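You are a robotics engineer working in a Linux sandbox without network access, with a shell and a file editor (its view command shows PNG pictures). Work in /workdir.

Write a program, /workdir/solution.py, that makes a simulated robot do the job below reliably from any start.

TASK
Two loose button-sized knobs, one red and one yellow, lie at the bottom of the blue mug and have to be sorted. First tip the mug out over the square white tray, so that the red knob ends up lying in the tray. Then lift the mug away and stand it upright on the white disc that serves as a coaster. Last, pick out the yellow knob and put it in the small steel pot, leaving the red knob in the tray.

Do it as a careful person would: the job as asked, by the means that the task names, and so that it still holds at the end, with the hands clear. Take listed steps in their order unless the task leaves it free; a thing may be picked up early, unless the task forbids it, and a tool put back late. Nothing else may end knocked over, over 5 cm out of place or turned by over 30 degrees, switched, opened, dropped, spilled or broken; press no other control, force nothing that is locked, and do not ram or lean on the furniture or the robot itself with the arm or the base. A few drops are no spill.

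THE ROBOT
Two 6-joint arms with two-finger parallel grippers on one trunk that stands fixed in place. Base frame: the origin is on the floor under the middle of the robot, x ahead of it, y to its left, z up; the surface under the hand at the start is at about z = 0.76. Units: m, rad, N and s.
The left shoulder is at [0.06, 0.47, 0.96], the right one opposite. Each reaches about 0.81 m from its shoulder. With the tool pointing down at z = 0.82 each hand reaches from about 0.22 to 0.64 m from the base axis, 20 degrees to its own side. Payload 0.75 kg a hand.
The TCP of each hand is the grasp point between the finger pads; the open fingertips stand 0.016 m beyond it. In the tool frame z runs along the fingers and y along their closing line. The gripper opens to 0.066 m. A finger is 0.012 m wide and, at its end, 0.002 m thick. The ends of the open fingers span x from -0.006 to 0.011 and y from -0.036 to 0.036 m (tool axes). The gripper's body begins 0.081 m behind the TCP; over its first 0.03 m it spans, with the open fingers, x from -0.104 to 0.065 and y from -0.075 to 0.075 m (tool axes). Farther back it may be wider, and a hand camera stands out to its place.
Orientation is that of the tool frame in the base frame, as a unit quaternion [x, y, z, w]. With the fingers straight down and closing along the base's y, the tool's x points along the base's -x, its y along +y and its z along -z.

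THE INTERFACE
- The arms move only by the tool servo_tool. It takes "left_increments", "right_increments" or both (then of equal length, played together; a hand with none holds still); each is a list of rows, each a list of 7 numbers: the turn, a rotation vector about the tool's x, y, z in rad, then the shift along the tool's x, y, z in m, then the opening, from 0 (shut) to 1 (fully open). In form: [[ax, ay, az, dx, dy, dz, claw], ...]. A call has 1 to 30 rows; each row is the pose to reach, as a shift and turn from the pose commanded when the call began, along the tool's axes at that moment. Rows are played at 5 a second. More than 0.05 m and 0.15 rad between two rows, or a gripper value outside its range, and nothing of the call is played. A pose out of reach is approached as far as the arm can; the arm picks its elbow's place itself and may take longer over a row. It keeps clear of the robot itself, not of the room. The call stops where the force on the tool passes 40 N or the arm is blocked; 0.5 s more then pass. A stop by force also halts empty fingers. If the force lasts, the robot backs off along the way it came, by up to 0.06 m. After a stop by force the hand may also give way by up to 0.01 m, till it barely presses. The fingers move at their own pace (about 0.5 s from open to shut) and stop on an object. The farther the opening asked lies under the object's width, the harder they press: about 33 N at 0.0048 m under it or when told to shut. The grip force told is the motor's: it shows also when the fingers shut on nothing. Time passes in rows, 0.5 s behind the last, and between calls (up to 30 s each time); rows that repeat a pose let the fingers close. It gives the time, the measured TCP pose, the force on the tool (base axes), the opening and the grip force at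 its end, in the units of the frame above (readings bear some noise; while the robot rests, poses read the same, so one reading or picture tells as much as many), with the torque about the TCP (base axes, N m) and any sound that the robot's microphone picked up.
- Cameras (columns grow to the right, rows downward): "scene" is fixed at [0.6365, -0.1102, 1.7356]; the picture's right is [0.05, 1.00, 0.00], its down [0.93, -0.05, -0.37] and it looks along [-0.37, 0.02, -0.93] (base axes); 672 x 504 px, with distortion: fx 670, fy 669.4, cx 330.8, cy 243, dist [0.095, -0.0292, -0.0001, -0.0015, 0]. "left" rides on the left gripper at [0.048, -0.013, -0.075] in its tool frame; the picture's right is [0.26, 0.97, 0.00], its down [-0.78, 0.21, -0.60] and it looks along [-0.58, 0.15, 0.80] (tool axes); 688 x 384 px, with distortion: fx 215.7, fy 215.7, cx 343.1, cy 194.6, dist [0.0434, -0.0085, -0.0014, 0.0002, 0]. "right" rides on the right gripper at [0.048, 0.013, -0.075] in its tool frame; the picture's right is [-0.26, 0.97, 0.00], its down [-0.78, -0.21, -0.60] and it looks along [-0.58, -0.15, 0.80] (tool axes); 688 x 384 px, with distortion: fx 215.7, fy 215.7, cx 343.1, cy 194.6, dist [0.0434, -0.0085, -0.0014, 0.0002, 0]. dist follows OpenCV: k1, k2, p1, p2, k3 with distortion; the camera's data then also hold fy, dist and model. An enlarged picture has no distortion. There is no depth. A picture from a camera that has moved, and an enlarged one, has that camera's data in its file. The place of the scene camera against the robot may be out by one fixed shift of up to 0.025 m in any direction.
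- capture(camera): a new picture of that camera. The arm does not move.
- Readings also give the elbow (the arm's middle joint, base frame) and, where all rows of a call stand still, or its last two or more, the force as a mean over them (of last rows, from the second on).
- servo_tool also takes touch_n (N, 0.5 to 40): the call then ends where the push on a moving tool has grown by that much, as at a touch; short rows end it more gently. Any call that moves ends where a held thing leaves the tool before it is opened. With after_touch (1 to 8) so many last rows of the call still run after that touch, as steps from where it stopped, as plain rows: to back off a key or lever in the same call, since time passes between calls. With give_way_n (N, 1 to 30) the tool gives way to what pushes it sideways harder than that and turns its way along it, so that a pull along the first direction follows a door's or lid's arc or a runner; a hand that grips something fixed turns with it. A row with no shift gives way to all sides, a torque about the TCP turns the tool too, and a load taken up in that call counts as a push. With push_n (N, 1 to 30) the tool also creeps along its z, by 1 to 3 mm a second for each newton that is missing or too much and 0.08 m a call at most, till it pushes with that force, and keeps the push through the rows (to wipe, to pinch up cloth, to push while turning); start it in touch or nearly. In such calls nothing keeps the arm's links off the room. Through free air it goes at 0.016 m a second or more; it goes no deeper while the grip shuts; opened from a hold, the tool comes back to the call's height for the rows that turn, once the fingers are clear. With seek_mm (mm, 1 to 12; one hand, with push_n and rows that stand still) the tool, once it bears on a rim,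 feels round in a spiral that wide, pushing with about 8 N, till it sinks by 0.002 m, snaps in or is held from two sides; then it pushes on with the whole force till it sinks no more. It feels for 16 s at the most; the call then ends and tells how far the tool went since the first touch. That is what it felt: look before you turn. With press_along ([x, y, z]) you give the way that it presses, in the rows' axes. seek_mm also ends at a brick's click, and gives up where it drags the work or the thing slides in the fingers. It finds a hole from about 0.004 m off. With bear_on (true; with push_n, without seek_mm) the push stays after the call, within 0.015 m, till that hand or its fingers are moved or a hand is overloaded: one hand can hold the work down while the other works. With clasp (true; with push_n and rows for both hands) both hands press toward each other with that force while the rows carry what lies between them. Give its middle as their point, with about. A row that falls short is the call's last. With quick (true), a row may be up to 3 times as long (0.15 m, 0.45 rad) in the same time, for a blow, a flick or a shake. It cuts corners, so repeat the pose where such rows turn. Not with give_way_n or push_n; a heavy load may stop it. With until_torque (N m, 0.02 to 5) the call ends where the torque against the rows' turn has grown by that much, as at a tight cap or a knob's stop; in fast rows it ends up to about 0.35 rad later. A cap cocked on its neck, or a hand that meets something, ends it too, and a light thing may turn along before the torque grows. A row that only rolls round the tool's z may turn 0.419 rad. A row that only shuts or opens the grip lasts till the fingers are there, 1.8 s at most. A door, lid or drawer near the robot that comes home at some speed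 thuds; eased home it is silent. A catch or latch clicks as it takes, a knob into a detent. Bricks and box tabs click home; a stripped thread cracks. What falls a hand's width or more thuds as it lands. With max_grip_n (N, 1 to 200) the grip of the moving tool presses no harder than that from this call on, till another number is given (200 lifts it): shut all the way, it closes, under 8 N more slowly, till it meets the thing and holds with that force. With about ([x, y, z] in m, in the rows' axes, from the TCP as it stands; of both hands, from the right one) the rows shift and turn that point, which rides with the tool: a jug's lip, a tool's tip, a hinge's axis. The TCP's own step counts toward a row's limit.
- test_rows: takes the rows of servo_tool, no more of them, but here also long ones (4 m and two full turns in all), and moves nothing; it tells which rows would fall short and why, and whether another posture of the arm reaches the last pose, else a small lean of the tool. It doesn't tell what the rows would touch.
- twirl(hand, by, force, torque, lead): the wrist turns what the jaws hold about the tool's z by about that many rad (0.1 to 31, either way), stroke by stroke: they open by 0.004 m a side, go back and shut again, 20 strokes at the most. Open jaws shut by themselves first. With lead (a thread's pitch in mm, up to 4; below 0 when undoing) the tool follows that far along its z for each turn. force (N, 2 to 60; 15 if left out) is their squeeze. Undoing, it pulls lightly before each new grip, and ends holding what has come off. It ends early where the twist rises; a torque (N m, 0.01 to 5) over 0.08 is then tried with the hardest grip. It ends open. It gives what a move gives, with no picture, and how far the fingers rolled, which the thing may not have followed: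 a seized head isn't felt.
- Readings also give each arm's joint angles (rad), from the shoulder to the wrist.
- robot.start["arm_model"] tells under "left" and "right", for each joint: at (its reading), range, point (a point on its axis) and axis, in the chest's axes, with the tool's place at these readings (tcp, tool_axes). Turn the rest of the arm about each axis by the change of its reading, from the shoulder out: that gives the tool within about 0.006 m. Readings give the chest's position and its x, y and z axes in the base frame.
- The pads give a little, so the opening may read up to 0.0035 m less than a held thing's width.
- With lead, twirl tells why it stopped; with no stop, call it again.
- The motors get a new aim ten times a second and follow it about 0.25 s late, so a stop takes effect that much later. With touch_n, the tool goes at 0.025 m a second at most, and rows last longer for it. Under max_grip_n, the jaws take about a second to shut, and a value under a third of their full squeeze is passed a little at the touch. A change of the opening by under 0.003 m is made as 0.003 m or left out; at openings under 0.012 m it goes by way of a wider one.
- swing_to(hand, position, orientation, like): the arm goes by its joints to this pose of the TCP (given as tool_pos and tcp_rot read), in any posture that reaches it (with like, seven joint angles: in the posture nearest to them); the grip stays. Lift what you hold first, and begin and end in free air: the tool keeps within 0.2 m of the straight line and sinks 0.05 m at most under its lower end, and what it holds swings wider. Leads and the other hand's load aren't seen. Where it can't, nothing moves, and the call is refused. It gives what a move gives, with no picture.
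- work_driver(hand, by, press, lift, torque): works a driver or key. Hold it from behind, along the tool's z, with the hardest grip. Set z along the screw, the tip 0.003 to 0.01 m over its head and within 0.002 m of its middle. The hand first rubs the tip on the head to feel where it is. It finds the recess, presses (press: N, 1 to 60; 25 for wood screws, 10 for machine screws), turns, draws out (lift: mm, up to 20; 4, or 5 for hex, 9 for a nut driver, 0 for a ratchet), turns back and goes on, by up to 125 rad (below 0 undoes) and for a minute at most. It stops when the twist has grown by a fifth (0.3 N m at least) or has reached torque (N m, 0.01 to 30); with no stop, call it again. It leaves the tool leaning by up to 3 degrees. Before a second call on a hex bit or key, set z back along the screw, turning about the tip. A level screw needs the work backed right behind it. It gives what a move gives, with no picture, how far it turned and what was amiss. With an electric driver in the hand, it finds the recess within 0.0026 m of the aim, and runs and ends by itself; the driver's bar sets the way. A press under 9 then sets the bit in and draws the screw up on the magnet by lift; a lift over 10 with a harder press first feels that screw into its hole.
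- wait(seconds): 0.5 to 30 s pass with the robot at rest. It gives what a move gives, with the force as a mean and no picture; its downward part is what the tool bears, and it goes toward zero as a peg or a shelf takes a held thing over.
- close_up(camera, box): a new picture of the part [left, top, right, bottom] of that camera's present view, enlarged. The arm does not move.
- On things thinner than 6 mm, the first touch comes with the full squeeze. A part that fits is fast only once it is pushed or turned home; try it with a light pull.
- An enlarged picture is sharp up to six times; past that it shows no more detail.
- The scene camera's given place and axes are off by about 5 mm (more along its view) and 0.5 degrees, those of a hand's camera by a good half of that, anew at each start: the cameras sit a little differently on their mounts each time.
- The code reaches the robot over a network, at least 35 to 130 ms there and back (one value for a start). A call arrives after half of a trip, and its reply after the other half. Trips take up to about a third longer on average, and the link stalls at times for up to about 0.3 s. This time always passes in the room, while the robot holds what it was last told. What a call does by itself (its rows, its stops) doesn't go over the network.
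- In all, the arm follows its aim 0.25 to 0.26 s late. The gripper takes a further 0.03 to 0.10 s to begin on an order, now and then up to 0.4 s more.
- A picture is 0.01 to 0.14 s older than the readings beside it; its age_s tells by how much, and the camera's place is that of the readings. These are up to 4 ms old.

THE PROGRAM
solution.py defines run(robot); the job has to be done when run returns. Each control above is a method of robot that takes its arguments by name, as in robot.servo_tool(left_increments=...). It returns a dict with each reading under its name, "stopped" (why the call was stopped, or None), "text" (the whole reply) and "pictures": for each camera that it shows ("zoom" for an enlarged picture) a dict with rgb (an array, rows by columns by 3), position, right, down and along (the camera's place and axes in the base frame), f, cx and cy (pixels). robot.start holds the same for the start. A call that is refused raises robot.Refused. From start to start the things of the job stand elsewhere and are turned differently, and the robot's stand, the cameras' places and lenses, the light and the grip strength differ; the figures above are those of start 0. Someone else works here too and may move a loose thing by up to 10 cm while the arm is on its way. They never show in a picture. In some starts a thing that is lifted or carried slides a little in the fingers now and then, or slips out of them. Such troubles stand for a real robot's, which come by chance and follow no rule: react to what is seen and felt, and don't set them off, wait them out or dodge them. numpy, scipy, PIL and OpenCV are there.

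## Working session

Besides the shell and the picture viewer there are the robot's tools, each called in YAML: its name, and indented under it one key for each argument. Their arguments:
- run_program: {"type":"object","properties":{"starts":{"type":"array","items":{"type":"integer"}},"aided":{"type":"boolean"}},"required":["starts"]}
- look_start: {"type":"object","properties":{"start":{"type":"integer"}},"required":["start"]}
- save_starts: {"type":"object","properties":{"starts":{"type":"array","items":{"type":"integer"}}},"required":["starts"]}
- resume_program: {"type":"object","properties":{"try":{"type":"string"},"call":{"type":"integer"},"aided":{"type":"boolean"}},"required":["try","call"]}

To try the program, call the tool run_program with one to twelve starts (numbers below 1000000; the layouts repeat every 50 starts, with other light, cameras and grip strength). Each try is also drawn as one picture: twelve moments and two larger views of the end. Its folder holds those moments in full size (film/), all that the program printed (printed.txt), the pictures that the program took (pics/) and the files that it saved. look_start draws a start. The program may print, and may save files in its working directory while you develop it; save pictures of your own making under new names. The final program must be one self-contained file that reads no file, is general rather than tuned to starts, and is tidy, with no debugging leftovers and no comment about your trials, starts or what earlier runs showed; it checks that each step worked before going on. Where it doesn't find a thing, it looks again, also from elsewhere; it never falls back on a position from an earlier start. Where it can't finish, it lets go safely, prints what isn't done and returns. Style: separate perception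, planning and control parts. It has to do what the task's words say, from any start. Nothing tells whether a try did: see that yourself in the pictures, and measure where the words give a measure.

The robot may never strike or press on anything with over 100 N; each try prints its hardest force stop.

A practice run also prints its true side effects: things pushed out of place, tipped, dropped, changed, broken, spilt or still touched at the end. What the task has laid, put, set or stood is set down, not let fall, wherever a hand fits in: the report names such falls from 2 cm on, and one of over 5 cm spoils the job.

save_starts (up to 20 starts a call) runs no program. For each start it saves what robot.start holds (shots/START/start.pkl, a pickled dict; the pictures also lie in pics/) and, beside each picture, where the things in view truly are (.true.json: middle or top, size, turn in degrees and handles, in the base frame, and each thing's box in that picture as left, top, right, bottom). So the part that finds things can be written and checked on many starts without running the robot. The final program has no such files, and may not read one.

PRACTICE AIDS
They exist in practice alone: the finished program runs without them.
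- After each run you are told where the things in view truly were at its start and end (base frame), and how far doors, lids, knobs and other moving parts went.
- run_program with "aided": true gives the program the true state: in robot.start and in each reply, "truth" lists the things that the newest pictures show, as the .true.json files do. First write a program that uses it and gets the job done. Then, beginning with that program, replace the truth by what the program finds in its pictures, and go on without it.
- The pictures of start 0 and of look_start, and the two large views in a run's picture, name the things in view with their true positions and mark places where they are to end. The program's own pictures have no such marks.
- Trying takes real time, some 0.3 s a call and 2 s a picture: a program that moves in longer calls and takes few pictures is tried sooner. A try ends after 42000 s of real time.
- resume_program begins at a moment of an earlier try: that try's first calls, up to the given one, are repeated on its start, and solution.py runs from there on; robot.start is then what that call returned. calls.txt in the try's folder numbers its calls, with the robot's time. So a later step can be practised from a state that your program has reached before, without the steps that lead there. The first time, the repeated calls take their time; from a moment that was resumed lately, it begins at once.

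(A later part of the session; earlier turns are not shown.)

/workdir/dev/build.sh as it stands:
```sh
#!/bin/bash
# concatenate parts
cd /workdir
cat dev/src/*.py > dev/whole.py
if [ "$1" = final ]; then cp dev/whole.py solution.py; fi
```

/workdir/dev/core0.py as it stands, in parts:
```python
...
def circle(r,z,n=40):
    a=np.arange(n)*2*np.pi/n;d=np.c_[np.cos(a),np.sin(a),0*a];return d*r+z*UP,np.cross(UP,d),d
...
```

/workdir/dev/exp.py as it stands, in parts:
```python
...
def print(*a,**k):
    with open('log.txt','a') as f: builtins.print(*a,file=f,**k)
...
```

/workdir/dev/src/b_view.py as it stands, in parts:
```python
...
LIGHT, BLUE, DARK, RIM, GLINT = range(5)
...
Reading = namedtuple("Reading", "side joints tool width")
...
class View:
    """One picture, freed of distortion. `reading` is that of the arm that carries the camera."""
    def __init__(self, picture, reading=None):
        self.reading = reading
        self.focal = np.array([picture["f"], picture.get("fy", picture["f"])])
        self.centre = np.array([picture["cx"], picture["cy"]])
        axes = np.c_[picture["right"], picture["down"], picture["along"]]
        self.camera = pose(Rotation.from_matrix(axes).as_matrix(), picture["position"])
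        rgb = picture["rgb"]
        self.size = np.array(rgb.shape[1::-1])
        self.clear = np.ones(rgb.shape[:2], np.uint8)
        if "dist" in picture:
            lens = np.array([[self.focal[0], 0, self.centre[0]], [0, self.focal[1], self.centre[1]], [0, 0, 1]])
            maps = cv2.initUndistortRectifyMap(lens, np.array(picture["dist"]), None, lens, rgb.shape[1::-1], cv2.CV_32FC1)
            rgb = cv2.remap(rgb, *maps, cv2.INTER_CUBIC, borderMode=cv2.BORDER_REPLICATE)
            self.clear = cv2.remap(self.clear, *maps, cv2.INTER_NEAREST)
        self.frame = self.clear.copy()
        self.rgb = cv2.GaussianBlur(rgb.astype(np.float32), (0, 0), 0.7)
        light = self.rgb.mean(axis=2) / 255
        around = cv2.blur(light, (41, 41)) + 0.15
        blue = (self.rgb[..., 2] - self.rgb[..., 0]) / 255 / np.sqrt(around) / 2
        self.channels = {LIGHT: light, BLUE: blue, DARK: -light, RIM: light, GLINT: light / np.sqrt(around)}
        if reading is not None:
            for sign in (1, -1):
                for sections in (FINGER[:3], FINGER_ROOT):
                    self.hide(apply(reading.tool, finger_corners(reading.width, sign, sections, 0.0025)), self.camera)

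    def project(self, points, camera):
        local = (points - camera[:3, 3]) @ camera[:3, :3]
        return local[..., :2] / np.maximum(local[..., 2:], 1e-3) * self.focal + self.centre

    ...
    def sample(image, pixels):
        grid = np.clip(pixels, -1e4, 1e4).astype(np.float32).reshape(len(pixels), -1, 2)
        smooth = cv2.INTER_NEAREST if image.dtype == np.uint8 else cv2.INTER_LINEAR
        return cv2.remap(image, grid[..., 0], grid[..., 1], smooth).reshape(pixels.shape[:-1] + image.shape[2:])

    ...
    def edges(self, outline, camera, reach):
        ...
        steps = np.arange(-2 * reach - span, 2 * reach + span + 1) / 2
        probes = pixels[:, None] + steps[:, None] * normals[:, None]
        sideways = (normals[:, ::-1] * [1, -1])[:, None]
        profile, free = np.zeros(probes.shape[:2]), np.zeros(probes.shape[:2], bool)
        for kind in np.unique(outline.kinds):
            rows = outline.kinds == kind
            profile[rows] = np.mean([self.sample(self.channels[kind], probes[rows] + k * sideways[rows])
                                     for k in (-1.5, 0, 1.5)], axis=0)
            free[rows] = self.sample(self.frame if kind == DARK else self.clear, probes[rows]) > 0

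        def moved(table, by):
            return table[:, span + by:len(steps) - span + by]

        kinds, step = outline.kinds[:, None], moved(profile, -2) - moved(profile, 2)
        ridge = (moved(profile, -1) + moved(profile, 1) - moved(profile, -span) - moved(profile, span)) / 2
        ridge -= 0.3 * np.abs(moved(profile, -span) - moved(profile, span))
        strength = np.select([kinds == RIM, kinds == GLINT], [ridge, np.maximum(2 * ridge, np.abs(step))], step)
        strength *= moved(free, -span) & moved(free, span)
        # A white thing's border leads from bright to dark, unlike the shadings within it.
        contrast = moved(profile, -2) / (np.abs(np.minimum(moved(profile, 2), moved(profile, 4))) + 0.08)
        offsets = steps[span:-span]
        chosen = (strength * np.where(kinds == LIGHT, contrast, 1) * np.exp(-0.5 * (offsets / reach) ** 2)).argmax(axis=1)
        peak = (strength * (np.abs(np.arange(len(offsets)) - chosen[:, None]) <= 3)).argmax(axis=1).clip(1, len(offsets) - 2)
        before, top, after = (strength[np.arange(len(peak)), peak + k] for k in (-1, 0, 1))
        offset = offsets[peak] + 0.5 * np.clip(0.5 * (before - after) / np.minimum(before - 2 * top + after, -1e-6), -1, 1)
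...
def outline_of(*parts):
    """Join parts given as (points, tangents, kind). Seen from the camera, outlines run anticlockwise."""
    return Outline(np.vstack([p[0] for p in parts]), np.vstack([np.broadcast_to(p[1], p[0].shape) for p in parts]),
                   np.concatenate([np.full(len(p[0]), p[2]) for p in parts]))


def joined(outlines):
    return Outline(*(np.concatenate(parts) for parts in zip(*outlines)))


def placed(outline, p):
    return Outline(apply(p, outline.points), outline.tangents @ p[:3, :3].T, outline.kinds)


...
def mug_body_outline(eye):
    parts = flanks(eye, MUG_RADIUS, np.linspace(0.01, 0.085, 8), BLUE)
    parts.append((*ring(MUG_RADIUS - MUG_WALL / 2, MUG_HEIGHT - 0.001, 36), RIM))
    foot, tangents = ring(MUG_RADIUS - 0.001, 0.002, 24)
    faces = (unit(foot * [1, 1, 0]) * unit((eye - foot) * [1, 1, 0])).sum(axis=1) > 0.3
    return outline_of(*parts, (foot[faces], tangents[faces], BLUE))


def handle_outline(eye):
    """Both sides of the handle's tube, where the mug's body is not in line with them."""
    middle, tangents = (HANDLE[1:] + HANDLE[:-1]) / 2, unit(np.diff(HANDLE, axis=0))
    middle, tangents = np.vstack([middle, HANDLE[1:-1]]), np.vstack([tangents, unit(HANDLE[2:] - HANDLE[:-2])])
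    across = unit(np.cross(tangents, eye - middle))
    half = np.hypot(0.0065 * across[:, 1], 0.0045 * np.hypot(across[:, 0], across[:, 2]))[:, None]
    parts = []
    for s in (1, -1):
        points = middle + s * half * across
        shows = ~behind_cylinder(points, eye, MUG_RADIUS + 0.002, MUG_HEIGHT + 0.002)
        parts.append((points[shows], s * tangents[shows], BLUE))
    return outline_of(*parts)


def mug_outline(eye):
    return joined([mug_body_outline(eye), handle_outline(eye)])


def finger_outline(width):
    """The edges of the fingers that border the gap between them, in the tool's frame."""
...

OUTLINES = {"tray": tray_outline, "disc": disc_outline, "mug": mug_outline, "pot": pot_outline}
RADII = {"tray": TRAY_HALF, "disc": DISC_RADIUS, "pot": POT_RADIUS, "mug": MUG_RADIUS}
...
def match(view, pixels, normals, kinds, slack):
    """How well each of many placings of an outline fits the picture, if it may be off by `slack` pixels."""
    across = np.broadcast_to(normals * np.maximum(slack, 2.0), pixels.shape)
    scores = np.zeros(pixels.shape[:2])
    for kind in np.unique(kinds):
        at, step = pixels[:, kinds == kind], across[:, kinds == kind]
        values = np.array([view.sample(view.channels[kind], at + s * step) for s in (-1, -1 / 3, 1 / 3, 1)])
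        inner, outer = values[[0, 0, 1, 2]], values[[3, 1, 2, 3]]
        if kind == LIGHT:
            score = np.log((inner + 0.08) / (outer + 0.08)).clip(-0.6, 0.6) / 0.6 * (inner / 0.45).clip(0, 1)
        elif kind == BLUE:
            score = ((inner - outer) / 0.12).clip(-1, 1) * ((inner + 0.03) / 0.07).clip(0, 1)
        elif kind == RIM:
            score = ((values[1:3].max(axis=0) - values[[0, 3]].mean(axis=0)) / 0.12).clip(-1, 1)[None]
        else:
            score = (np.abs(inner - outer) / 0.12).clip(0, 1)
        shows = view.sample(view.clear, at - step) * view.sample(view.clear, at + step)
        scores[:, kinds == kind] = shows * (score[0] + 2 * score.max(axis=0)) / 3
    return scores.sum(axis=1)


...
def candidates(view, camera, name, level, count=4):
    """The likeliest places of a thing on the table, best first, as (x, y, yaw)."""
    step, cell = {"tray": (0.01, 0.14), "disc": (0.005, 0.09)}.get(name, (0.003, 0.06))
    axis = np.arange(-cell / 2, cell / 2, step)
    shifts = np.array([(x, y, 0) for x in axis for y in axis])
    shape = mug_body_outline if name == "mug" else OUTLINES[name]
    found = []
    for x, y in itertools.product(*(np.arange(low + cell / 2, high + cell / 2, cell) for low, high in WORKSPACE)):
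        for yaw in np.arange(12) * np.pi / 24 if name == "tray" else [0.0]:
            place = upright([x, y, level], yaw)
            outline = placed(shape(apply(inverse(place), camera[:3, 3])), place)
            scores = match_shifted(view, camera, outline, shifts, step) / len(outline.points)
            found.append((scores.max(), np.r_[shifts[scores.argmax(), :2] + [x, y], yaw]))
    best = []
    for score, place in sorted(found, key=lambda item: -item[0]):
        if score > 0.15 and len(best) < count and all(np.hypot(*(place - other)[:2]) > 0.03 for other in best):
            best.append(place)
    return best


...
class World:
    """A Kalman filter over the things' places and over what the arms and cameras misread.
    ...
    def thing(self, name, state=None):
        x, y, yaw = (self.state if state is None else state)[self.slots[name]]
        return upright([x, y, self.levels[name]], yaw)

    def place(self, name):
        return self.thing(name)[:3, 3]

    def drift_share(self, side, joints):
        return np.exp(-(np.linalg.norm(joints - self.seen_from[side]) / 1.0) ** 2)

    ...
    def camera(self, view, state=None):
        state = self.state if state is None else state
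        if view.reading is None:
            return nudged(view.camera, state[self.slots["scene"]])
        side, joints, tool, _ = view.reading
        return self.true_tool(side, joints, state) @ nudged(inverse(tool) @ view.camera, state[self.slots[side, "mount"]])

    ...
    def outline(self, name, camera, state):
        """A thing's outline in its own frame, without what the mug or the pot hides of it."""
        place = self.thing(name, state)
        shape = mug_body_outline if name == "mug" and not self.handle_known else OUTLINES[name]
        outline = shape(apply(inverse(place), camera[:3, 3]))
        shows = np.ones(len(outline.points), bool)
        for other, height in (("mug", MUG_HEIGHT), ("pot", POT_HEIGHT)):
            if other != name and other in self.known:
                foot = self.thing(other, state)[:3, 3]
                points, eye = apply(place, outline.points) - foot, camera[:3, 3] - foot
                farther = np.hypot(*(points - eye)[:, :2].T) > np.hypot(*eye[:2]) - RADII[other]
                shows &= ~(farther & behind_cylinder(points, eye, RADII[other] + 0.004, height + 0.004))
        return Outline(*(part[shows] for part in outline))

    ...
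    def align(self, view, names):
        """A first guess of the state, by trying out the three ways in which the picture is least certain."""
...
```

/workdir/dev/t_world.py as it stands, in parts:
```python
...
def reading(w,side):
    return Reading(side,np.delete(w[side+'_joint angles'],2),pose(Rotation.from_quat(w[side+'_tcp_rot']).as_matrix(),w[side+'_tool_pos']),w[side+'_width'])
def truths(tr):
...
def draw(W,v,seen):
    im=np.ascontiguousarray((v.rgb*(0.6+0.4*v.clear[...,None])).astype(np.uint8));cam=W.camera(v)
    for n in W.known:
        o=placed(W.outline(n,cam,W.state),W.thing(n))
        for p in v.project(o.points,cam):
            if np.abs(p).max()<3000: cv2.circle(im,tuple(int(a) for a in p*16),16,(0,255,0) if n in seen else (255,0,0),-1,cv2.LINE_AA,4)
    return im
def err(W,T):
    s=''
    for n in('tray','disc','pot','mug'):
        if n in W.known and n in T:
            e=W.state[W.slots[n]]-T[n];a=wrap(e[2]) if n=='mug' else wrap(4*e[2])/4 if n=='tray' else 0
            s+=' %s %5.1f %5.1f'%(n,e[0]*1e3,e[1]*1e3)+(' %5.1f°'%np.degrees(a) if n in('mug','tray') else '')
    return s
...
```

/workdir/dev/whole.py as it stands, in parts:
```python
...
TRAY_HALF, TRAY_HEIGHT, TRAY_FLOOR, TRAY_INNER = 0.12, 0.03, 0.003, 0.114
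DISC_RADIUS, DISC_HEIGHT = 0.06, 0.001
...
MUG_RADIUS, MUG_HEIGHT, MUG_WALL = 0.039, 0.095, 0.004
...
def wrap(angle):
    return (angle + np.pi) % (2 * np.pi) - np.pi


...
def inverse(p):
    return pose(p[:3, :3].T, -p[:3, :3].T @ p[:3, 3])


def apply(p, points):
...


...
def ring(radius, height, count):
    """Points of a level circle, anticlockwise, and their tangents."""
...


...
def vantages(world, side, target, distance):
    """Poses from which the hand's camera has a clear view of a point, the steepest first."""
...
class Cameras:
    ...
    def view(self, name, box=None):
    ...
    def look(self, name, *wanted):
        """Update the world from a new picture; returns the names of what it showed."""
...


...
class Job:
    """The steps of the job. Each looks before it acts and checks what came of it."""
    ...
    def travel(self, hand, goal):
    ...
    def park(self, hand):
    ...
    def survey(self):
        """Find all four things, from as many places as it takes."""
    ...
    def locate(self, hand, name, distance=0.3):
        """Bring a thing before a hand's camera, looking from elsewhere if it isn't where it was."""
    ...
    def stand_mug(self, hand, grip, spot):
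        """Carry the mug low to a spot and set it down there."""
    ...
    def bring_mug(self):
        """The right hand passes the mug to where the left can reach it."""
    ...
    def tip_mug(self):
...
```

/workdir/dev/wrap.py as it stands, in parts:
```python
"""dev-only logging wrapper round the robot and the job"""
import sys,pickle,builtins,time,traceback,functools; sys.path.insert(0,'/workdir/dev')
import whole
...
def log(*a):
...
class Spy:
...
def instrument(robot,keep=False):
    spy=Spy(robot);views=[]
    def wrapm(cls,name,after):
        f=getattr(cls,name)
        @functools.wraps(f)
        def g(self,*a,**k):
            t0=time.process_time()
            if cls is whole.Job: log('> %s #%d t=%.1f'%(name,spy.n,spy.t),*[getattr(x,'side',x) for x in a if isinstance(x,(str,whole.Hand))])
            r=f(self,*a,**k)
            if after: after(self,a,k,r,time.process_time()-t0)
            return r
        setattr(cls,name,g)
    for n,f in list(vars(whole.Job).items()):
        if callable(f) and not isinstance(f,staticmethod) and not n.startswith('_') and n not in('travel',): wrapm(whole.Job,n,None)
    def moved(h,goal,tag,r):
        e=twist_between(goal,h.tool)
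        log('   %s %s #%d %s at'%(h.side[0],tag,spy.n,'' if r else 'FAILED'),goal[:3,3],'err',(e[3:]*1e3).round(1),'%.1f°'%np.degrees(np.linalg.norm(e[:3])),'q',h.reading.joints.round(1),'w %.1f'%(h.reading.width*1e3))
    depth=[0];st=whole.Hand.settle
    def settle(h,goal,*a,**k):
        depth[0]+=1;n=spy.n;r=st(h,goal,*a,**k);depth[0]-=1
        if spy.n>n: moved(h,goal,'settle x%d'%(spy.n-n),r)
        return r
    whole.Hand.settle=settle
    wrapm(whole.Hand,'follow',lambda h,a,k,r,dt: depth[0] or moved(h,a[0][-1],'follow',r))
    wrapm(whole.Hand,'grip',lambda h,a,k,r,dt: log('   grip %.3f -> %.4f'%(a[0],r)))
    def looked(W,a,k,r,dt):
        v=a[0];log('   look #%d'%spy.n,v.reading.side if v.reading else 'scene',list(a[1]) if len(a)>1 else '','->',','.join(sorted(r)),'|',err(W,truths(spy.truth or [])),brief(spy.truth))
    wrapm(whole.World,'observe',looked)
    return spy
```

View /tmp/m.png

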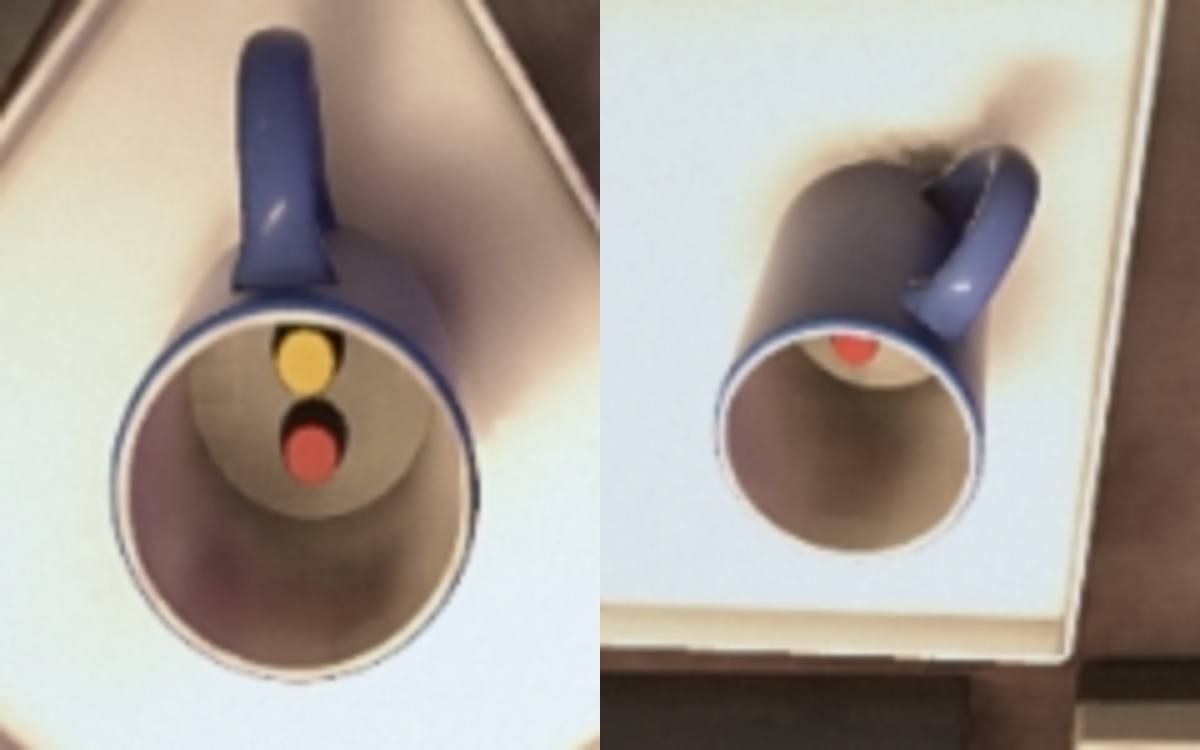

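```bash
cd /workdir; python3 - <<'E'
import re
p='dev/src/b_view.py';s=open(p).read()
s=s.replace("        self.frame = self.clear.copy()\n","")
s=s.replace("self.sample(self.frame if kind == DARK else self.clear, probes[rows]) > 0","self.sample(self.clear, probes[rows]) > 0")
s=s.replace('''def handle_outline(eye):''','''def mug_mouth_outline(eye):
    """All that shows of the body on a white ground, which its glaze mirrors and its rim merges with."""
    return outline_of((*ring(MUG_RADIUS - MUG_WALL + 0.0004, MUG_HEIGHT - 0.001, 48), DARK))


def handle_outline(eye):''')
s=s.replace('''def mug_outline(eye):
    return joined([mug_body_outline(eye), handle_outline(eye)])


''','')
s=s.replace('"mug": mug_outline','"mug": mug_body_outline')
s=s.replace('''        elif kind == RIM:
            score =''','''        elif kind == DARK:
            score = ((inner - outer) / 0.2).clip(-1, 1)
        elif kind == RIM:
            score =''')
s=s.replace('''    shape = mug_body_outline if name == "mug" else OUTLINES[name]
    found''','''    found''')
s=s.replace("outline = placed(shape(apply(inverse(place), camera[:3, 3])), place)\n            scores = match_shifted","outline = placed(OUTLINES[name](apply(inverse(place), camera[:3, 3])), place)\n            scores = match_shifted")
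s=s.replace('''        shape = mug_body_outline if name == "mug" and not self.handle_known else OUTLINES[name]
        outline = shape(apply(inverse(place), camera[:3, 3]))
''','''        eye = apply(inverse(place), camera[:3, 3])
        outline = mug_mouth_outline(eye) if name == "mug" and self.on_white(place[:3, 3]) else OUTLINES[name](eye)
        if name == "mug" and self.handle_known:
            outline = joined([outline, handle_outline(eye)])
''')
s=s.replace('''    def drift_share(self''','''    def in_tray(self, point):
        return "tray" in self.known and np.abs(apply(inverse(self.thing("tray")), point)[:2]).max() < TRAY_HALF

    def on_white(self, point):
        return self.in_tray(point) or "disc" in self.known and np.hypot(*(point - self.place("disc"))[:2]) < DISC_RADIUS

    def drift_share(self''')
open(p,'w').write(s)

p='dev/wrap.py';s=open(p).read()
s=s.replace("    wrapm(whole.World,'observe',looked)\n","""    wrapm(whole.World,'observe',looked)
    vi=whole.View.__init__
    def vinit(v,picture,reading=None):
        vi(v,picture,reading);v.picture=picture
    whole.View.__init__=vinit
    ob=whole.World.observe
    def observe(W,v,wanted=()):
        dump('look',v,W,wanted=list(wanted))
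        return ob(W,v,wanted)
    whole.World.observe=observe
    def dump(tag,v,W,**k):
        pic=dict(v.picture);pic['rgb']=cv2.imencode('.png',pic['rgb'])[1]
        with open('looks.pkl','ab') as f: pickle.dump(dict(tag=tag,n=spy.n,picture=pic,reading=v.reading and tuple(v.reading),clear=cv2.imencode('.png',v.clear)[1],world=copy.deepcopy(W.__dict__),truth=spy.truth,**k),f)
    spy.dump=dump
""").replace("import sys,pickle,","import sys,copy,pickle,")
open(p,'w').write(s)
E
cat > dev/replay.py <<'E'
"""load the looks recorded by wrap.py"""
import sys,pickle,glob; sys.path.insert(0,'/workdir/dev')
from whole import *
from t_world import truths,err,draw
def looks(d,tag=None):
    with open(d+'/looks.pkl','rb') as f:
        while True:
            try: r=pickle.load(f)
            except EOFError: return
            if tag and r['tag']!=tag: continue
            pic=dict(r['picture']);pic['rgb']=cv2.imdecode(pic['rgb'],1)
            v=View(pic,r['reading'] and Reading(*r['reading']));v.clear=cv2.imdecode(r['clear'],0)
            W=World();W.__dict__.update(r['world']);r['W']=W;r['v']=v;r['raw']=pic['rgb']
            yield r
if __name__=='__main__':
    d=glob.glob('/workdir/runs/%s*'%sys.argv[1])[0];ns=[int(a) for a in sys.argv[2:]];ims=[]
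    for r in looks(d,'look'):
        if ns and r['n'] not in ns: continue
        seen=r['W'].observe(r['v'],r['wanted']);print(r['n'],r['v'].reading.side if r['v'].reading else 'scene',sorted(seen),err(r['W'],truths(r['truth'] or [])))
        ims.append(cv2.resize(draw(r['W'],r['v'],seen),(688,440)) if r['v'].reading is None else cv2.copyMakeBorder(cv2.resize(draw(r['W'],r['v'],seen),(688,384)),0,56,0,0,0))
    while len(ims)%2: ims.append(ims[0]*0)
    cv2.imwrite('/tmp/m.png',np.vstack([np.hstack(ims[i:i+2]) for i in range(0,len(ims),2)])[...,::-1])
E
dev/build.sh; cat > solution.py <<'E'
import sys; sys.path.insert(0,'/workdir/dev')
from wrap import *
def run(robot):
    robot=instrument(robot);J=Job(robot)
    try:
        J.survey()
        J.locate(J.left,'pot');J.park(J.left)
        J.bring_mug()
        grip=J.tip_mug()
        for n in('scene','right'): J.cameras.look(n,'disc')
        J.stand_mug(J.left,grip,J.world.place('disc')+0.001*Z)
        J.left.opening=1.0
        J.locate(J.left,'mug')
        J.locate(J.left,'tray',0.36)
        def shot(box):
            robot.dump('knob',J.cameras.view('left',box),J.world)
        shot([172,0,516,250])
        ks=[t for t in robot.truth if t['name']=='spare knob']
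        for k in ks:
            for d in (0.17,):
                o=list(vantages(J.world,'left',np.array(k['centre']),d))
                if o and J.travel(J.left,o[0]): J.cameras.look('left');shot([230,30,460,200])
    except Exception: log(traceback.format_exc())
E
```

```text
(no output)
```

run_program:
  starts: [3]
  aided: true

```text
start 3: the program ran to its end; ended at 90 s after 62 calls; force stops 0; side effects: none; picture: runs/014_start3/film.png
truly, at the start (base frame, m): mug middle [0.444, -0.315, 0.807], turned 145.0 degrees; badge tub middle [0.355, -0.048, 0.775], turned 87.0 degrees; spare knob middle [0.468, -0.331, 0.775], turned 145.0 degrees; badge tub top [0.355, -0.048, 0.763], turned 87.0 degrees; blank disc middle [0.43, 0.241, 0.761], turned -89.0 degrees; spare knob middle [0.45, -0.319, 0.775], turned 145.0 degrees; cleaning pot middle [0.273, 0.147, 0.803], turned -177.0 degrees; cassette recorder stop key middle [0.53, 0.093, 0.819], slid to -0.0 (shut 0.0, open 0.003); cassette recorder forward key middle [0.53, 0.124, 0.819], slid to -0.0 (shut 0.0, open 0.003); mixer second channel fader middle [0.554, -0.069, 0.829], slid to 0.0 (shut 0.0, open 0.066); cassette recorder rewind key middle [0.53, 0.155, 0.819], slid to -0.0 (shut 0.0, open 0.003); mixer third channel fader middle [0.554, -0.123, 0.829], slid to 0.0 (shut 0.0, open 0.066); mixer first channel fader middle [0.587, -0.015, 0.829], slid to 0.033 (shut 0.0, open 0.066); cassette recorder play key middle [0.53, 0.186, 0.819], slid to -0.0 (shut 0.0, open 0.003); cassette recorder level knob middle [0.583, 0.099, 0.825], turned to 135.0 degrees (shut 0.0, open 270.0); cassette recorder record key middle [0.53, 0.217, 0.819], slid to -0.0 (shut 0.0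, open 0.003)
truly, at the end (base frame, m): mug middle [0.312, 0.004, 0.811], turned 141.0 degrees; badge tub middle [0.355, -0.048, 0.775], turned 87.0 degrees; spare knob middle [0.335, -0.014, 0.779], turned 141.0 degrees; badge tub top [0.355, -0.048, 0.763], turned 87.0 degrees; blank disc middle [0.43, 0.241, 0.761], turned -89.0 degrees; spare knob middle [0.318, 0.0, 0.779], turned 141.0 degrees; cleaning pot middle [0.273, 0.147, 0.803], turned -177.0 degrees; cassette recorder stop key middle [0.53, 0.093, 0.819], slid to -0.0 (shut 0.0, open 0.003); cassette recorder forward key middle [0.53, 0.124, 0.819], slid to -0.0 (shut 0.0, open 0.003); mixer second channel fader middle [0.554, -0.069, 0.829], slid to 0.0 (shut 0.0, open 0.066); cassette recorder rewind key middle [0.53, 0.155, 0.819], slid to -0.0 (shut 0.0, open 0.003); mixer first channel fader middle [0.587, -0.015, 0.829], slid to 0.033 (shut 0.0, open 0.066); mixer third channel fader middle [0.554, -0.123, 0.829], slid to 0.0 (shut 0.0, open 0.066); cassette recorder level knob middle [0.583, 0.099, 0.825], turned to 135.0 degrees (shut 0.0, open 270.0); cassette recorder play key middle [0.53, 0.186, 0.819], slid to -0.0 (shut 0.0, open 0.003); cassette recorder record key middle [0.53, 0.217, 0.819], slid to -0.0 (shut 0.0, open 0.003)
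truly, parts that move: cassette recorder stop key slides from 0 (shut) to 3 (open) mm: -0 at the start, -0 to -0 on the way, -0 at the end; cassette recorder forward key slides from 0 (shut) to 3 (open) mm: -0 at the start, -0 to -0 on the way, -0 at the end; mixer second channel fader slides from 0 (shut) to 66 (open) mm: 0 at the start, 0 to 0 on the way, 0 at the end; cassette recorder rewind key slides from 0 (shut) to 3 (open) mm: -0 at the start, -0 to -0 on the way, -0 at the end; mixer third channel fader slides from 0 (shut) to 66 (open) mm: 0 at the start, 0 to 0 on the way, 0 at the end; mixer first channel fader slides from 0 (shut) to 66 (open) mm: 33 at the start, 33 to 33 on the way, 33 at the end; cassette recorder play key slides from 0 (shut) to 3 (open) mm: -0 at the start, -0 to -0 on the way, -0 at the end; cassette recorder level knob turns from 0 (shut) to 270 (open) degrees: 135 at the start, 135 to 135 on the way, 135 at the end
```

```bash
cd /workdir; cat > dev/lg.sh <<'E'
#!/bin/bash
# lg.sh RUN [pattern to start at] [width]
f=$(ls -d /workdir/runs/$1*|head -1)/log.txt
if [ -n "$2" ]; then sed -n "/$2/,\$p" $f; else cat $f; fi | sed -E 's/ +/ /g; s/ q \[[^]]*\]//' | cut -c1-${3:-190}
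E
chmod +x dev/lg.sh; dev/lg.sh 014 '> tip_mug'
```

```text
> tip_mug #36 t=57.7
> take_mug #36 t=57.7 left
> locate #36 t=57.7 left mug
 l follow #37 at [0.317 0.022 1.02 ] err [-0.4 0.8 12. ] 1.5° w 66.0
 look #38 left ['mug'] -> handle,mug,tray | tray 6.4 -1.6 -0.4° disc 8.9 -3.3 pot 7.8 -1.3 mug 5.4 -1.1 -0.8° | mug 0.312 0.004 0.811 t0 y141 | knob 0.335 -0.014 0.779 t0 y141 | knob 0.318 0
> close_in #38 t=62.3 left
 l follow #39 at [0.362 0.012 0.913] err [ 2.7 -1.3 12.2] 1.2° w 34.1
 l settle x2 #41 at [0.362 0.012 0.913] err [ 1.2 -0.4 2.6] 0.5° w 34.1
 look #42 left [] -> tray | tray 7.0 -1.7 -0.3° disc 8.7 -3.0 pot 7.6 -1.1 mug 5.5 -0.8 -0.8° | mug 0.312 0.004 0.811 t0 y141 | knob 0.335 -0.014 0.779 t0 y141 | knob 0.318 0.000 0.779 t0 y1
 l follow #43 at [0.362 0.012 0.888] err [-1. -0.1 2.9] 0.2° w 34.1
 look #44 left [] -> tray | tray 6.5 -2.0 -0.2° disc 8.6 -3.0 pot 7.5 -1.0 mug 5.5 -0.8 -0.8° | mug 0.312 0.004 0.811 t0 y141 | knob 0.335 -0.014 0.779 t0 y141 | knob 0.318 0.000 0.779 t0 y1
> locate #44 t=68.9 left mug
 l follow #45 at [0.316 0.02 1.02 ] err [-2.1 2.2 -4.1] 0.8° w 66.0
 look #46 left ['mug'] -> handle,mug,tray | tray 6.1 -1.8 -0.3° disc 8.4 -2.9 pot 7.4 -0.9 mug 5.3 -1.2 -0.9° | mug 0.312 0.004 0.811 t0 y141 | knob 0.335 -0.014 0.779 t0 y141 | knob 0.318 0
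> close_in #46 t=71.5 left
 l follow #47 at [0.362 0.012 0.913] err [-1.3 0.4 1.9] 0.3° w 34.1
 look #48 left [] -> tray | tray 6.2 -1.2 -0.2° disc 8.0 -2.6 pot 7.0 -0.6 mug 5.0 -1.0 -0.8° | mug 0.312 0.004 0.811 t0 y141 | knob 0.335 -0.014 0.779 t0 y141 | knob 0.318 0.000 0.779 t0 y1
 l follow #49 at [0.362 0.012 0.888] err [-1.3 0. 3.5] 0.3° w 34.1
 look #50 left [] -> tray | tray 6.3 -1.2 -0.2° disc 8.0 -2.6 pot 7.0 -0.6 mug 5.0 -1.0 -0.8° | mug 0.312 0.004 0.811 t0 y141 | knob 0.335 -0.014 0.779 t0 y141 | knob 0.318 0.000 0.779 t0 y1
> locate #50 t=75.8 left mug
 l follow #51 at [0.316 0.019 1.02 ] err [-1.9 1.6 0.2] 0.1° w 66.0
 look #52 left ['mug'] -> handle,mug,tray | tray 5.7 -1.1 -0.2° disc 8.1 -2.5 pot 7.1 -0.5 mug 4.8 -0.6 -0.7° | mug 0.312 0.004 0.811 t0 y141 | knob 0.335 -0.014 0.779 t0 y141 | knob 0.318 0
> close_in #52 t=78.5 left
 l follow #53 at [0.361 0.013 0.913] err [-0.4 -1.6 2.1] 0.5° w 34.1
 look #54 left [] -> tray | tray 6.1 -1.4 -0.2° disc 8.1 -2.4 pot 7.1 -0.4 mug 4.9 -0.5 -0.7° | mug 0.312 0.004 0.811 t0 y141 | knob 0.335 -0.014 0.779 t0 y141 | knob 0.318 0.000 0.779 t0 y1
 l follow #55 at [0.361 0.013 0.888] err [-0.4 -0.6 1.8] 0.1° w 34.1
 look #56 left [] -> tray | tray 6.3 -0.9 -0.2° disc 8.1 -2.3 pot 7.1 -0.3 mug 4.9 -0.5 -0.7° | mug 0.312 0.004 0.811 t0 y141 | knob 0.335 -0.014 0.779 t0 y141 | knob 0.318 0.000 0.779 t0 y1
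> locate #56 t=82.8 left mug
 l follow #57 at [0.316 0.02 1.02 ] err [-2.3 -0.4 1.1] 0.3° w 66.0
 look #58 left ['mug'] -> handle,mug,tray | tray 6.0 -0.9 -0.2° disc 7.9 -2.2 pot 6.9 -0.2 mug 5.1 -0.3 -0.7° | mug 0.312 0.004 0.811 t0 y141 | knob 0.335 -0.014 0.779 t0 y141 | knob 0.318 0
> close_in #58 t=85.5 left
 l follow #59 at [0.362 0.013 0.913] err [ 0.1 -0.1 2.8] 0.2° w 34.1
 look #60 left [] -> tray | tray 6.2 -1.1 -0.3° disc 7.8 -2.1 pot 6.8 -0.0 mug 5.1 -0.2 -0.7° | mug 0.312 0.004 0.811 t0 y141 | knob 0.335 -0.014 0.779 t0 y141 | knob 0.318 0.000 0.779 t0 y1
 l follow #61 at [0.362 0.013 0.888] err [0.1 0.8 2.8] 0.2° w 34.1
 look #62 left [] -> tray | tray 6.3 -0.7 -0.2° disc 7.8 -2.0 pot 6.8 -0.0 mug 5.1 -0.2 -0.7° | mug 0.312 0.004 0.811 t0 y141 | knob 0.335 -0.014 0.779 t0 y141 | knob 0.318 0.000 0.779 t0 y1
Traceback (most recent call last):
 File "solution.py", line 9, in run
 grip=J.tip_mug()
 File "/workdir/dev/wrap.py", line 34, in g
 r=f(self,*a,**k)
 File "/workdir/dev/whole.py", line 1171, in tip_mug
 azimuth, grip = self.take_mug(hand, suits)
 ~~~~~~~~~~~~~^^^^^^^^^^^^^
 File "/workdir/dev/wrap.py", line 34, in g
 r=f(self,*a,**k)
 File "/workdir/dev/whole.py", line 1120, in take_mug
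 raise Failure("the mug can't be gripped")
whole.Failure: the mug can't be gripped
```

```bash
cd /workdir; python3 dev/replay.py 014 42 44 18 20
```

```text
18 right ['handle', 'mug']  tray   6.0  -2.1  -0.6° disc   8.8  -3.0 pot   7.3  -2.3 mug   1.2  -1.9  -1.4°
20 right ['handle', 'mug']  tray   5.9  -2.0  -0.6° disc   8.7  -2.9 pot   7.2  -2.2 mug   1.3  -0.7  -1.1°
42 left ['tray']  tray   7.0  -1.7  -0.3° disc   8.7  -3.0 pot   7.6  -1.1 mug   5.5  -0.8  -0.8°
44 left ['tray']  tray   6.5  -2.0  -0.2° disc   8.6  -3.0 pot   7.5  -1.0 mug   5.5  -0.8  -0.8°
```

View /tmp/m.png

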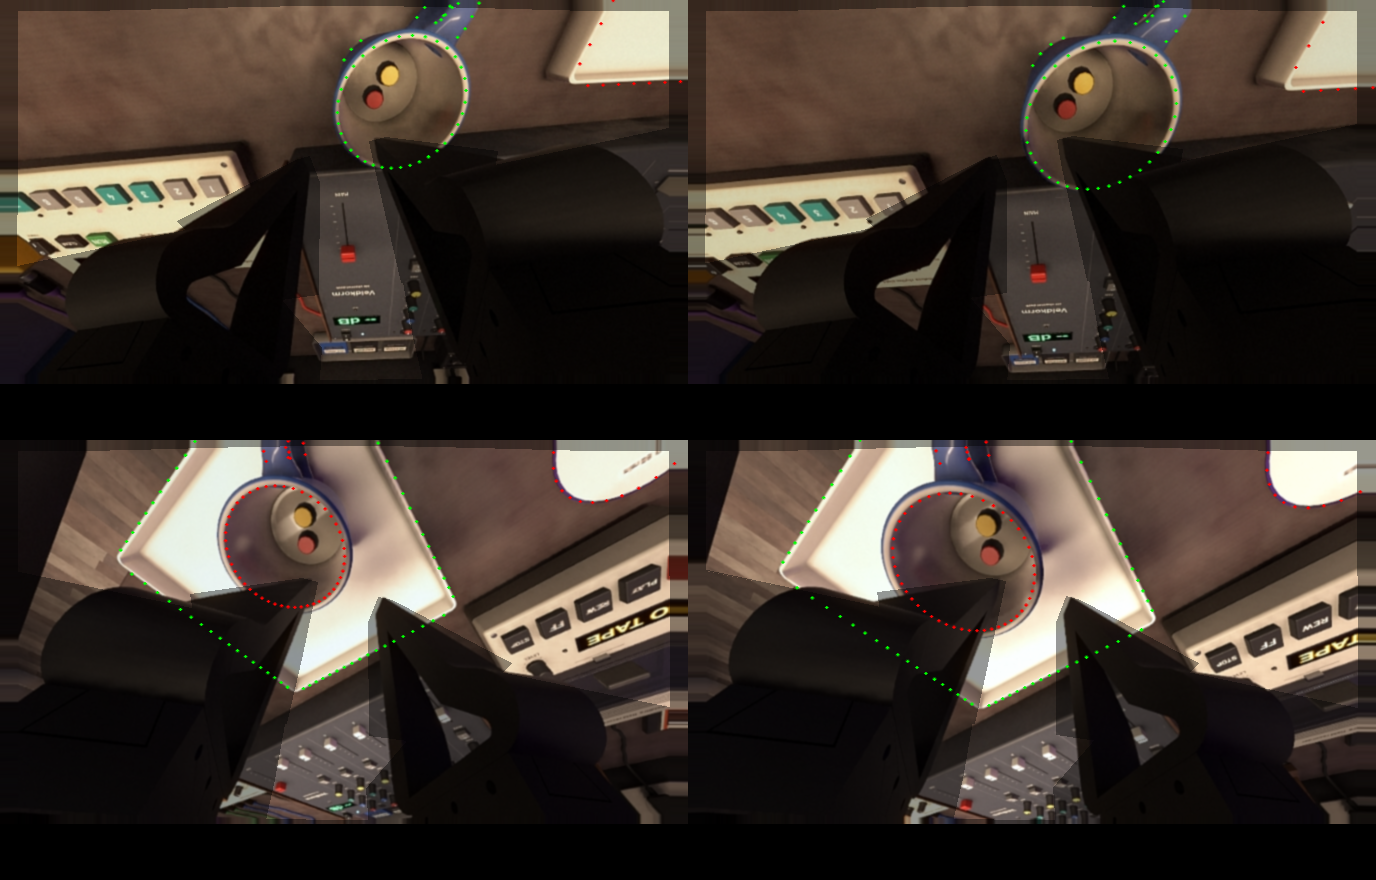

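```bash
cd /workdir; cat > dev/t_edges.py <<'E'
from replay import *
d=glob.glob('/workdir/runs/%s*'%sys.argv[1])[0];name=sys.argv[2];ns=[int(a) for a in sys.argv[3:]];ims=[]
for r in looks(d,'look'):
    if r['n'] not in ns: continue
    W,v=r['W'],r['v'];calls=[];e0=View.edges
    def spy(s,o,c,reach):
        x=e0(s,o,c,reach);calls.append((o,c,reach,x));return x
    W.observe(v,[]);View.edges=spy;ok=W.fit(v,name,W.align(v,[name]));View.edges=e0
    o,c,reach,(px,nm,found,vis)=calls[-1];pr=v.project(o.points,c);e=((pr-px)*nm).sum(1)
    print(r['n'],ok,'reach',reach,'visible',vis.sum(),'found',found.sum(),'in',(found&(abs(e)<.45*reach)).sum())
    lo=np.maximum(pr[vis].min(0)-15,0).astype(int);hi=(pr[vis].max(0)+15).astype(int);k=450/max(hi-lo)
    im=cv2.resize(v.rgb[lo[1]:hi[1],lo[0]:hi[0]].astype(np.uint8),None,fx=k,fy=k,interpolation=cv2.INTER_CUBIC)
    for p,q,f,s in zip(pr,px,found,vis):
        if s: cv2.circle(im,tuple(((p-lo+.5)*k).astype(int)),2,(255,0,0),-1)
        if f: cv2.circle(im,tuple(((q-lo+.5)*k).astype(int)),2,(0,255,0),-1)
    ims.append(cv2.copyMakeBorder(im,0,452-im.shape[0],0,452-im.shape[1],0))
cv2.imwrite('/tmp/m.png',np.hstack(ims)[...,::-1])
E
cd dev; python3 t_edges.py 014 mug 38 42 44
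```

```text
38 True reach 3.0 visible 70 found 68 in 58
42 False reach 3.0 visible 42 found 37 in 21
44 False reach 3.0 visible 40 found 33 in 16
```

View /tmp/m.png

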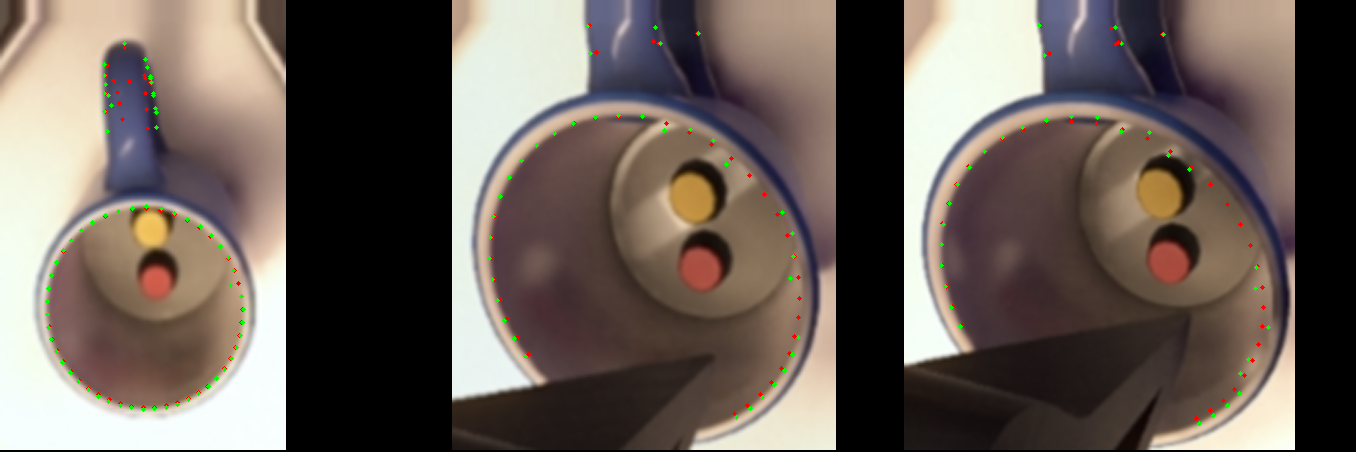

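```bash
cd /workdir; (cd dev; python3 t_world.py ../runs/007_* | awk '/runs/{print} {l=$0} /runs/&&p{print p} {p=$0} END{print p}' | cut -c1-170 > /tmp/before.txt; python3 t_world.py ../runs/007_* | grep -c mug, >> /tmp/before.txt); cat /tmp/before.txt
python3 - <<'E'
p='dev/src/b_view.py';s=open(p).read()
s=s.replace("DARK: -light, RIM: light, GLINT","DARK: -light, RIM: np.log(self.rgb[..., 0] / 255 + 0.1) / 2, GLINT")
s=s.replace('''        strength = np.select([kinds == RIM, kinds == GLINT], [ridge, np''','''        half = max(2, round(0.4 * span))
        rise = moved(profile, 2 - half) - np.maximum(moved(profile, -2 - half), moved(profile, -span))
        rim = (rise.clip(0) + (moved(profile, half - 2) - moved(profile, half + 2)).clip(0)) / 1.5
        strength = np.select([kinds == RIM, kinds == GLINT], [rim, np''')
s=s.replace('''    return outline_of((*ring(MUG_RADIUS - MUG_WALL + 0.0004, MUG_HEIGHT - 0.001, 48), DARK))''','''    return outline_of((*ring(MUG_RADIUS - 0.0024, MUG_HEIGHT - 0.0005, 48), RIM))''')
s=s.replace("parts.append((*ring(MUG_RADIUS - MUG_WALL / 2, MUG_HEIGHT - 0.001, 36), RIM))","parts.append((*ring(MUG_RADIUS - 0.0024, MUG_HEIGHT - 0.0005, 36), RIM))")
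open(p,'w').write(s)
E
dev/build.sh; cd dev;  python3 t_world.py ../runs/007_* > /tmp/o.txt; awk '/runs/&&p{print p} {p=$0} END{print p}' /tmp/o.txt| cut -c1-170;  grep -c mug, /tmp/o.txt; python3 t_edges.py 014 mug 38 42 44
```

```text
../runs/007_start0
../runs/007_start13
  right 0.2s handle,mug,tray               tray  -4.7 -12.2  -1.3° disc  -1.1 -14.1 pot  -1.8 -11.0 mug  -6.9 -11.5   0.1°
../runs/007_start2
  right 0.2s handle,mug,tray               tray   1.2  -1.3   0.2° disc   1.0  -0.8 pot   0.5  -1.4 mug  -0.1   0.7   0.7°
../runs/007_start3
  right 0.2s handle,mug,tray               tray   3.3  -3.3  -0.4° disc   5.1  -4.3 pot   5.3  -3.5 mug   2.8  -1.3  -0.8°
../runs/007_start5
  right 0.2s handle,mug,tray               tray   5.4  -0.7  -0.4° disc   8.3  -1.5 pot   7.2  -0.5 mug   2.3   0.2  -1.0°
../runs/007_start7
  right 0.2s handle,mug,tray               tray  -5.4  -1.1   0.2° disc  -4.9  -1.2 pot  -5.6  -0.9 mug  -6.4  -1.3   0.1°
  right 0.2s handle,mug,tray               tray   5.0  -0.3  -0.1° disc   3.8  -0.9 pot   2.7  -1.4 mug   5.7  -0.4  -0.2°
23
  right 0.2s handle,mug,tray               tray  -6.7 -11.0  -1.3° disc  -3.5 -13.0 pot  -4.0 -10.2 mug  -9.8  -9.8  -0.2°
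  right 0.2s handle,mug,tray               tray  -1.1  -1.0   0.2° disc  -1.1  -0.6 pot  -1.3  -0.8 mug  -2.5   0.9   0.3°
  right 0.2s handle,mug,tray               tray   3.8  -1.7  -0.3° disc   5.1  -2.7 pot   5.3  -1.9 mug   2.8   0.6  -1.1°
  right 0.2s handle,mug,tray               tray   3.7  -0.3  -0.4° disc   6.6  -1.0 pot   5.6   0.1 mug  -0.1   1.3  -1.0°
  right 0.2s handle,mug,tray               tray  -5.6   0.1   0.2° disc  -5.2   0.2 pot  -6.0   0.4 mug  -6.9  -0.0   0.2°
  right 0.2s handle,mug,tray               tray   4.7   0.8  -0.1° disc   3.2   0.2 pot   2.1  -0.3 mug   5.0   0.7  -0.1°
23
38 True reach 3.0 visible 70 found 68 in 59
42 True reach 3.0 visible 42 found 41 in 40
44 True reach 3.0 visible 40 found 40 in 37
```

View /tmp/m.png

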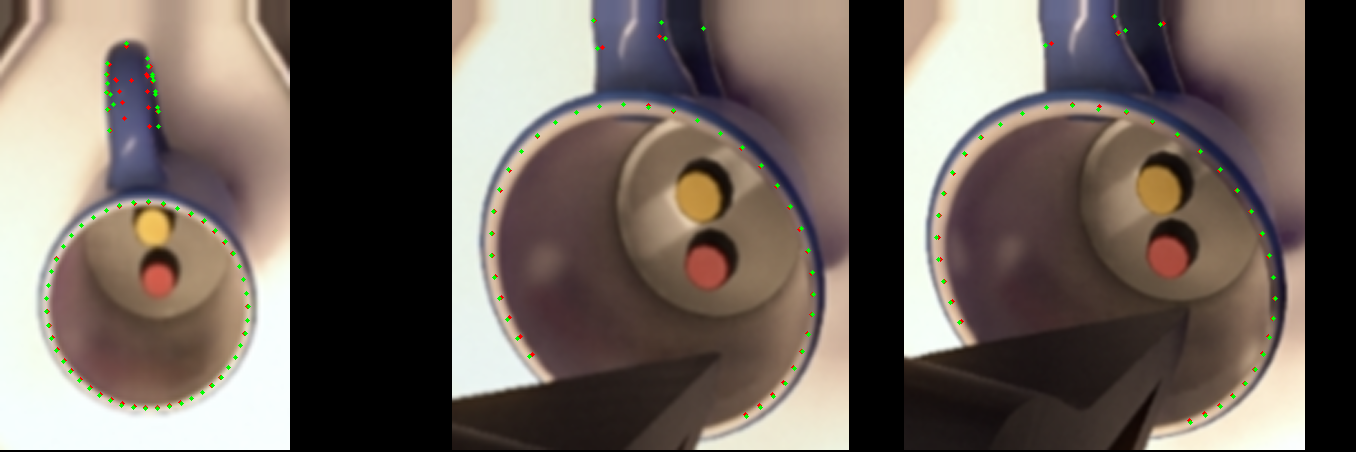

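run_program:
  starts: [3]
  aided: true

```text
start 3: the program ran to its end; ended at 138 s after 81 calls; force stops 0; side effects: tea mug is still touched; tea mug does not stay where it was left; picture: runs/015_start3/film.png
truly, at the start (base frame, m): mug middle [0.444, -0.315, 0.807], turned 145.0 degrees; badge tub middle [0.355, -0.048, 0.775], turned 87.0 degrees; spare knob middle [0.468, -0.331, 0.775], turned 145.0 degrees; badge tub top [0.355, -0.048, 0.763], turned 87.0 degrees; blank disc middle [0.43, 0.241, 0.761], turned -89.0 degrees; spare knob middle [0.45, -0.319, 0.775], turned 145.0 degrees; cleaning pot middle [0.273, 0.147, 0.803], turned -177.0 degrees; cassette recorder stop key middle [0.53, 0.093, 0.819], slid to -0.0 (shut 0.0, open 0.003); cassette recorder forward key middle [0.53, 0.124, 0.819], slid to -0.0 (shut 0.0, open 0.003); mixer second channel fader middle [0.554, -0.069, 0.829], slid to 0.0 (shut 0.0, open 0.066); cassette recorder rewind key middle [0.53, 0.155, 0.819], slid to -0.0 (shut 0.0, open 0.003); mixer third channel fader middle [0.554, -0.123, 0.829], slid to 0.0 (shut 0.0, open 0.066); mixer first channel fader middle [0.587, -0.015, 0.829], slid to 0.033 (shut 0.0, open 0.066); cassette recorder play key middle [0.53, 0.186, 0.819], slid to -0.0 (shut 0.0, open 0.003); cassette recorder level knob middle [0.583, 0.099, 0.825], turned to 135.0 degrees (shut 0.0, open 270.0); cassette recorder record key middle [0.53, 0.217, 0.819], slid to -0.0 (shut 0.0, open 0.003)
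truly, at the end (base frame, m): mug middle [0.407, 0.25, 0.832], turned 157.0 degrees; badge tub middle [0.355, -0.048, 0.775], turned 87.0 degrees; spare knob middle [0.317, 0.012, 0.772], turned 45.0 degrees; badge tub top [0.355, -0.048, 0.763], turned 87.0 degrees; blank disc middle [0.43, 0.241, 0.761], turned -89.0 degrees; spare knob middle [0.318, -0.154, 0.773], turned -109.0 degrees; cleaning pot middle [0.273, 0.147, 0.803], turned -177.0 degrees; cassette recorder record key middle [0.53, 0.217, 0.819], slid to -0.0 (shut 0.0, open 0.003); cassette recorder play key middle [0.53, 0.186, 0.819], slid to -0.0 (shut 0.0, open 0.003); cell tester lid middle [0.553, 0.34, 0.82], turned to -0.0 degrees (shut 0.0, open 100.0); cell tester middle [0.55, 0.31, 0.778], turned -90.0 degrees; cassette recorder rewind key middle [0.53, 0.155, 0.819], slid to -0.0 (shut 0.0, open 0.003); cassette recorder forward key middle [0.53, 0.124, 0.819], slid to -0.0 (shut 0.0, open 0.003); cassette recorder stop key middle [0.53, 0.093, 0.819], slid to -0.0 (shut 0.0, open 0.003); cassette recorder level knob middle [0.583, 0.099, 0.825], turned to 135.0 degrees (shut 0.0, open 270.0); cassette recorder middle [0.645, 0.155, 0.79], turned -90.0 degrees
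truly, parts that move: cassette recorder stop key slides from 0 (shut) to 3 (open) mm: -0 at the start, -0 to -0 on the way, -0 at the end; cassette recorder forward key slides from 0 (shut) to 3 (open) mm: -0 at the start, -0 to -0 on the way, -0 at the end; mixer second channel fader slides from 0 (shut) to 66 (open) mm: 0 at the start, 0 to 0 on the way, 0 at the end; cassette recorder rewind key slides from 0 (shut) to 3 (open) mm: -0 at the start, -0 to -0 on the way, -0 at the end; mixer third channel fader slides from 0 (shut) to 66 (open) mm: 0 at the start, 0 to 0 on the way, 0 at the end; mixer first channel fader slides from 0 (shut) to 66 (open) mm: 33 at the start, 33 to 33 on the way, 33 at the end; cassette recorder play key slides from 0 (shut) to 3 (open) mm: -0 at the start, -0 to -0 on the way, -0 at the end; cassette recorder level knob turns from 0 (shut) to 270 (open) degrees: 135 at the start, 135 to 135 on the way, 135 at the end
```

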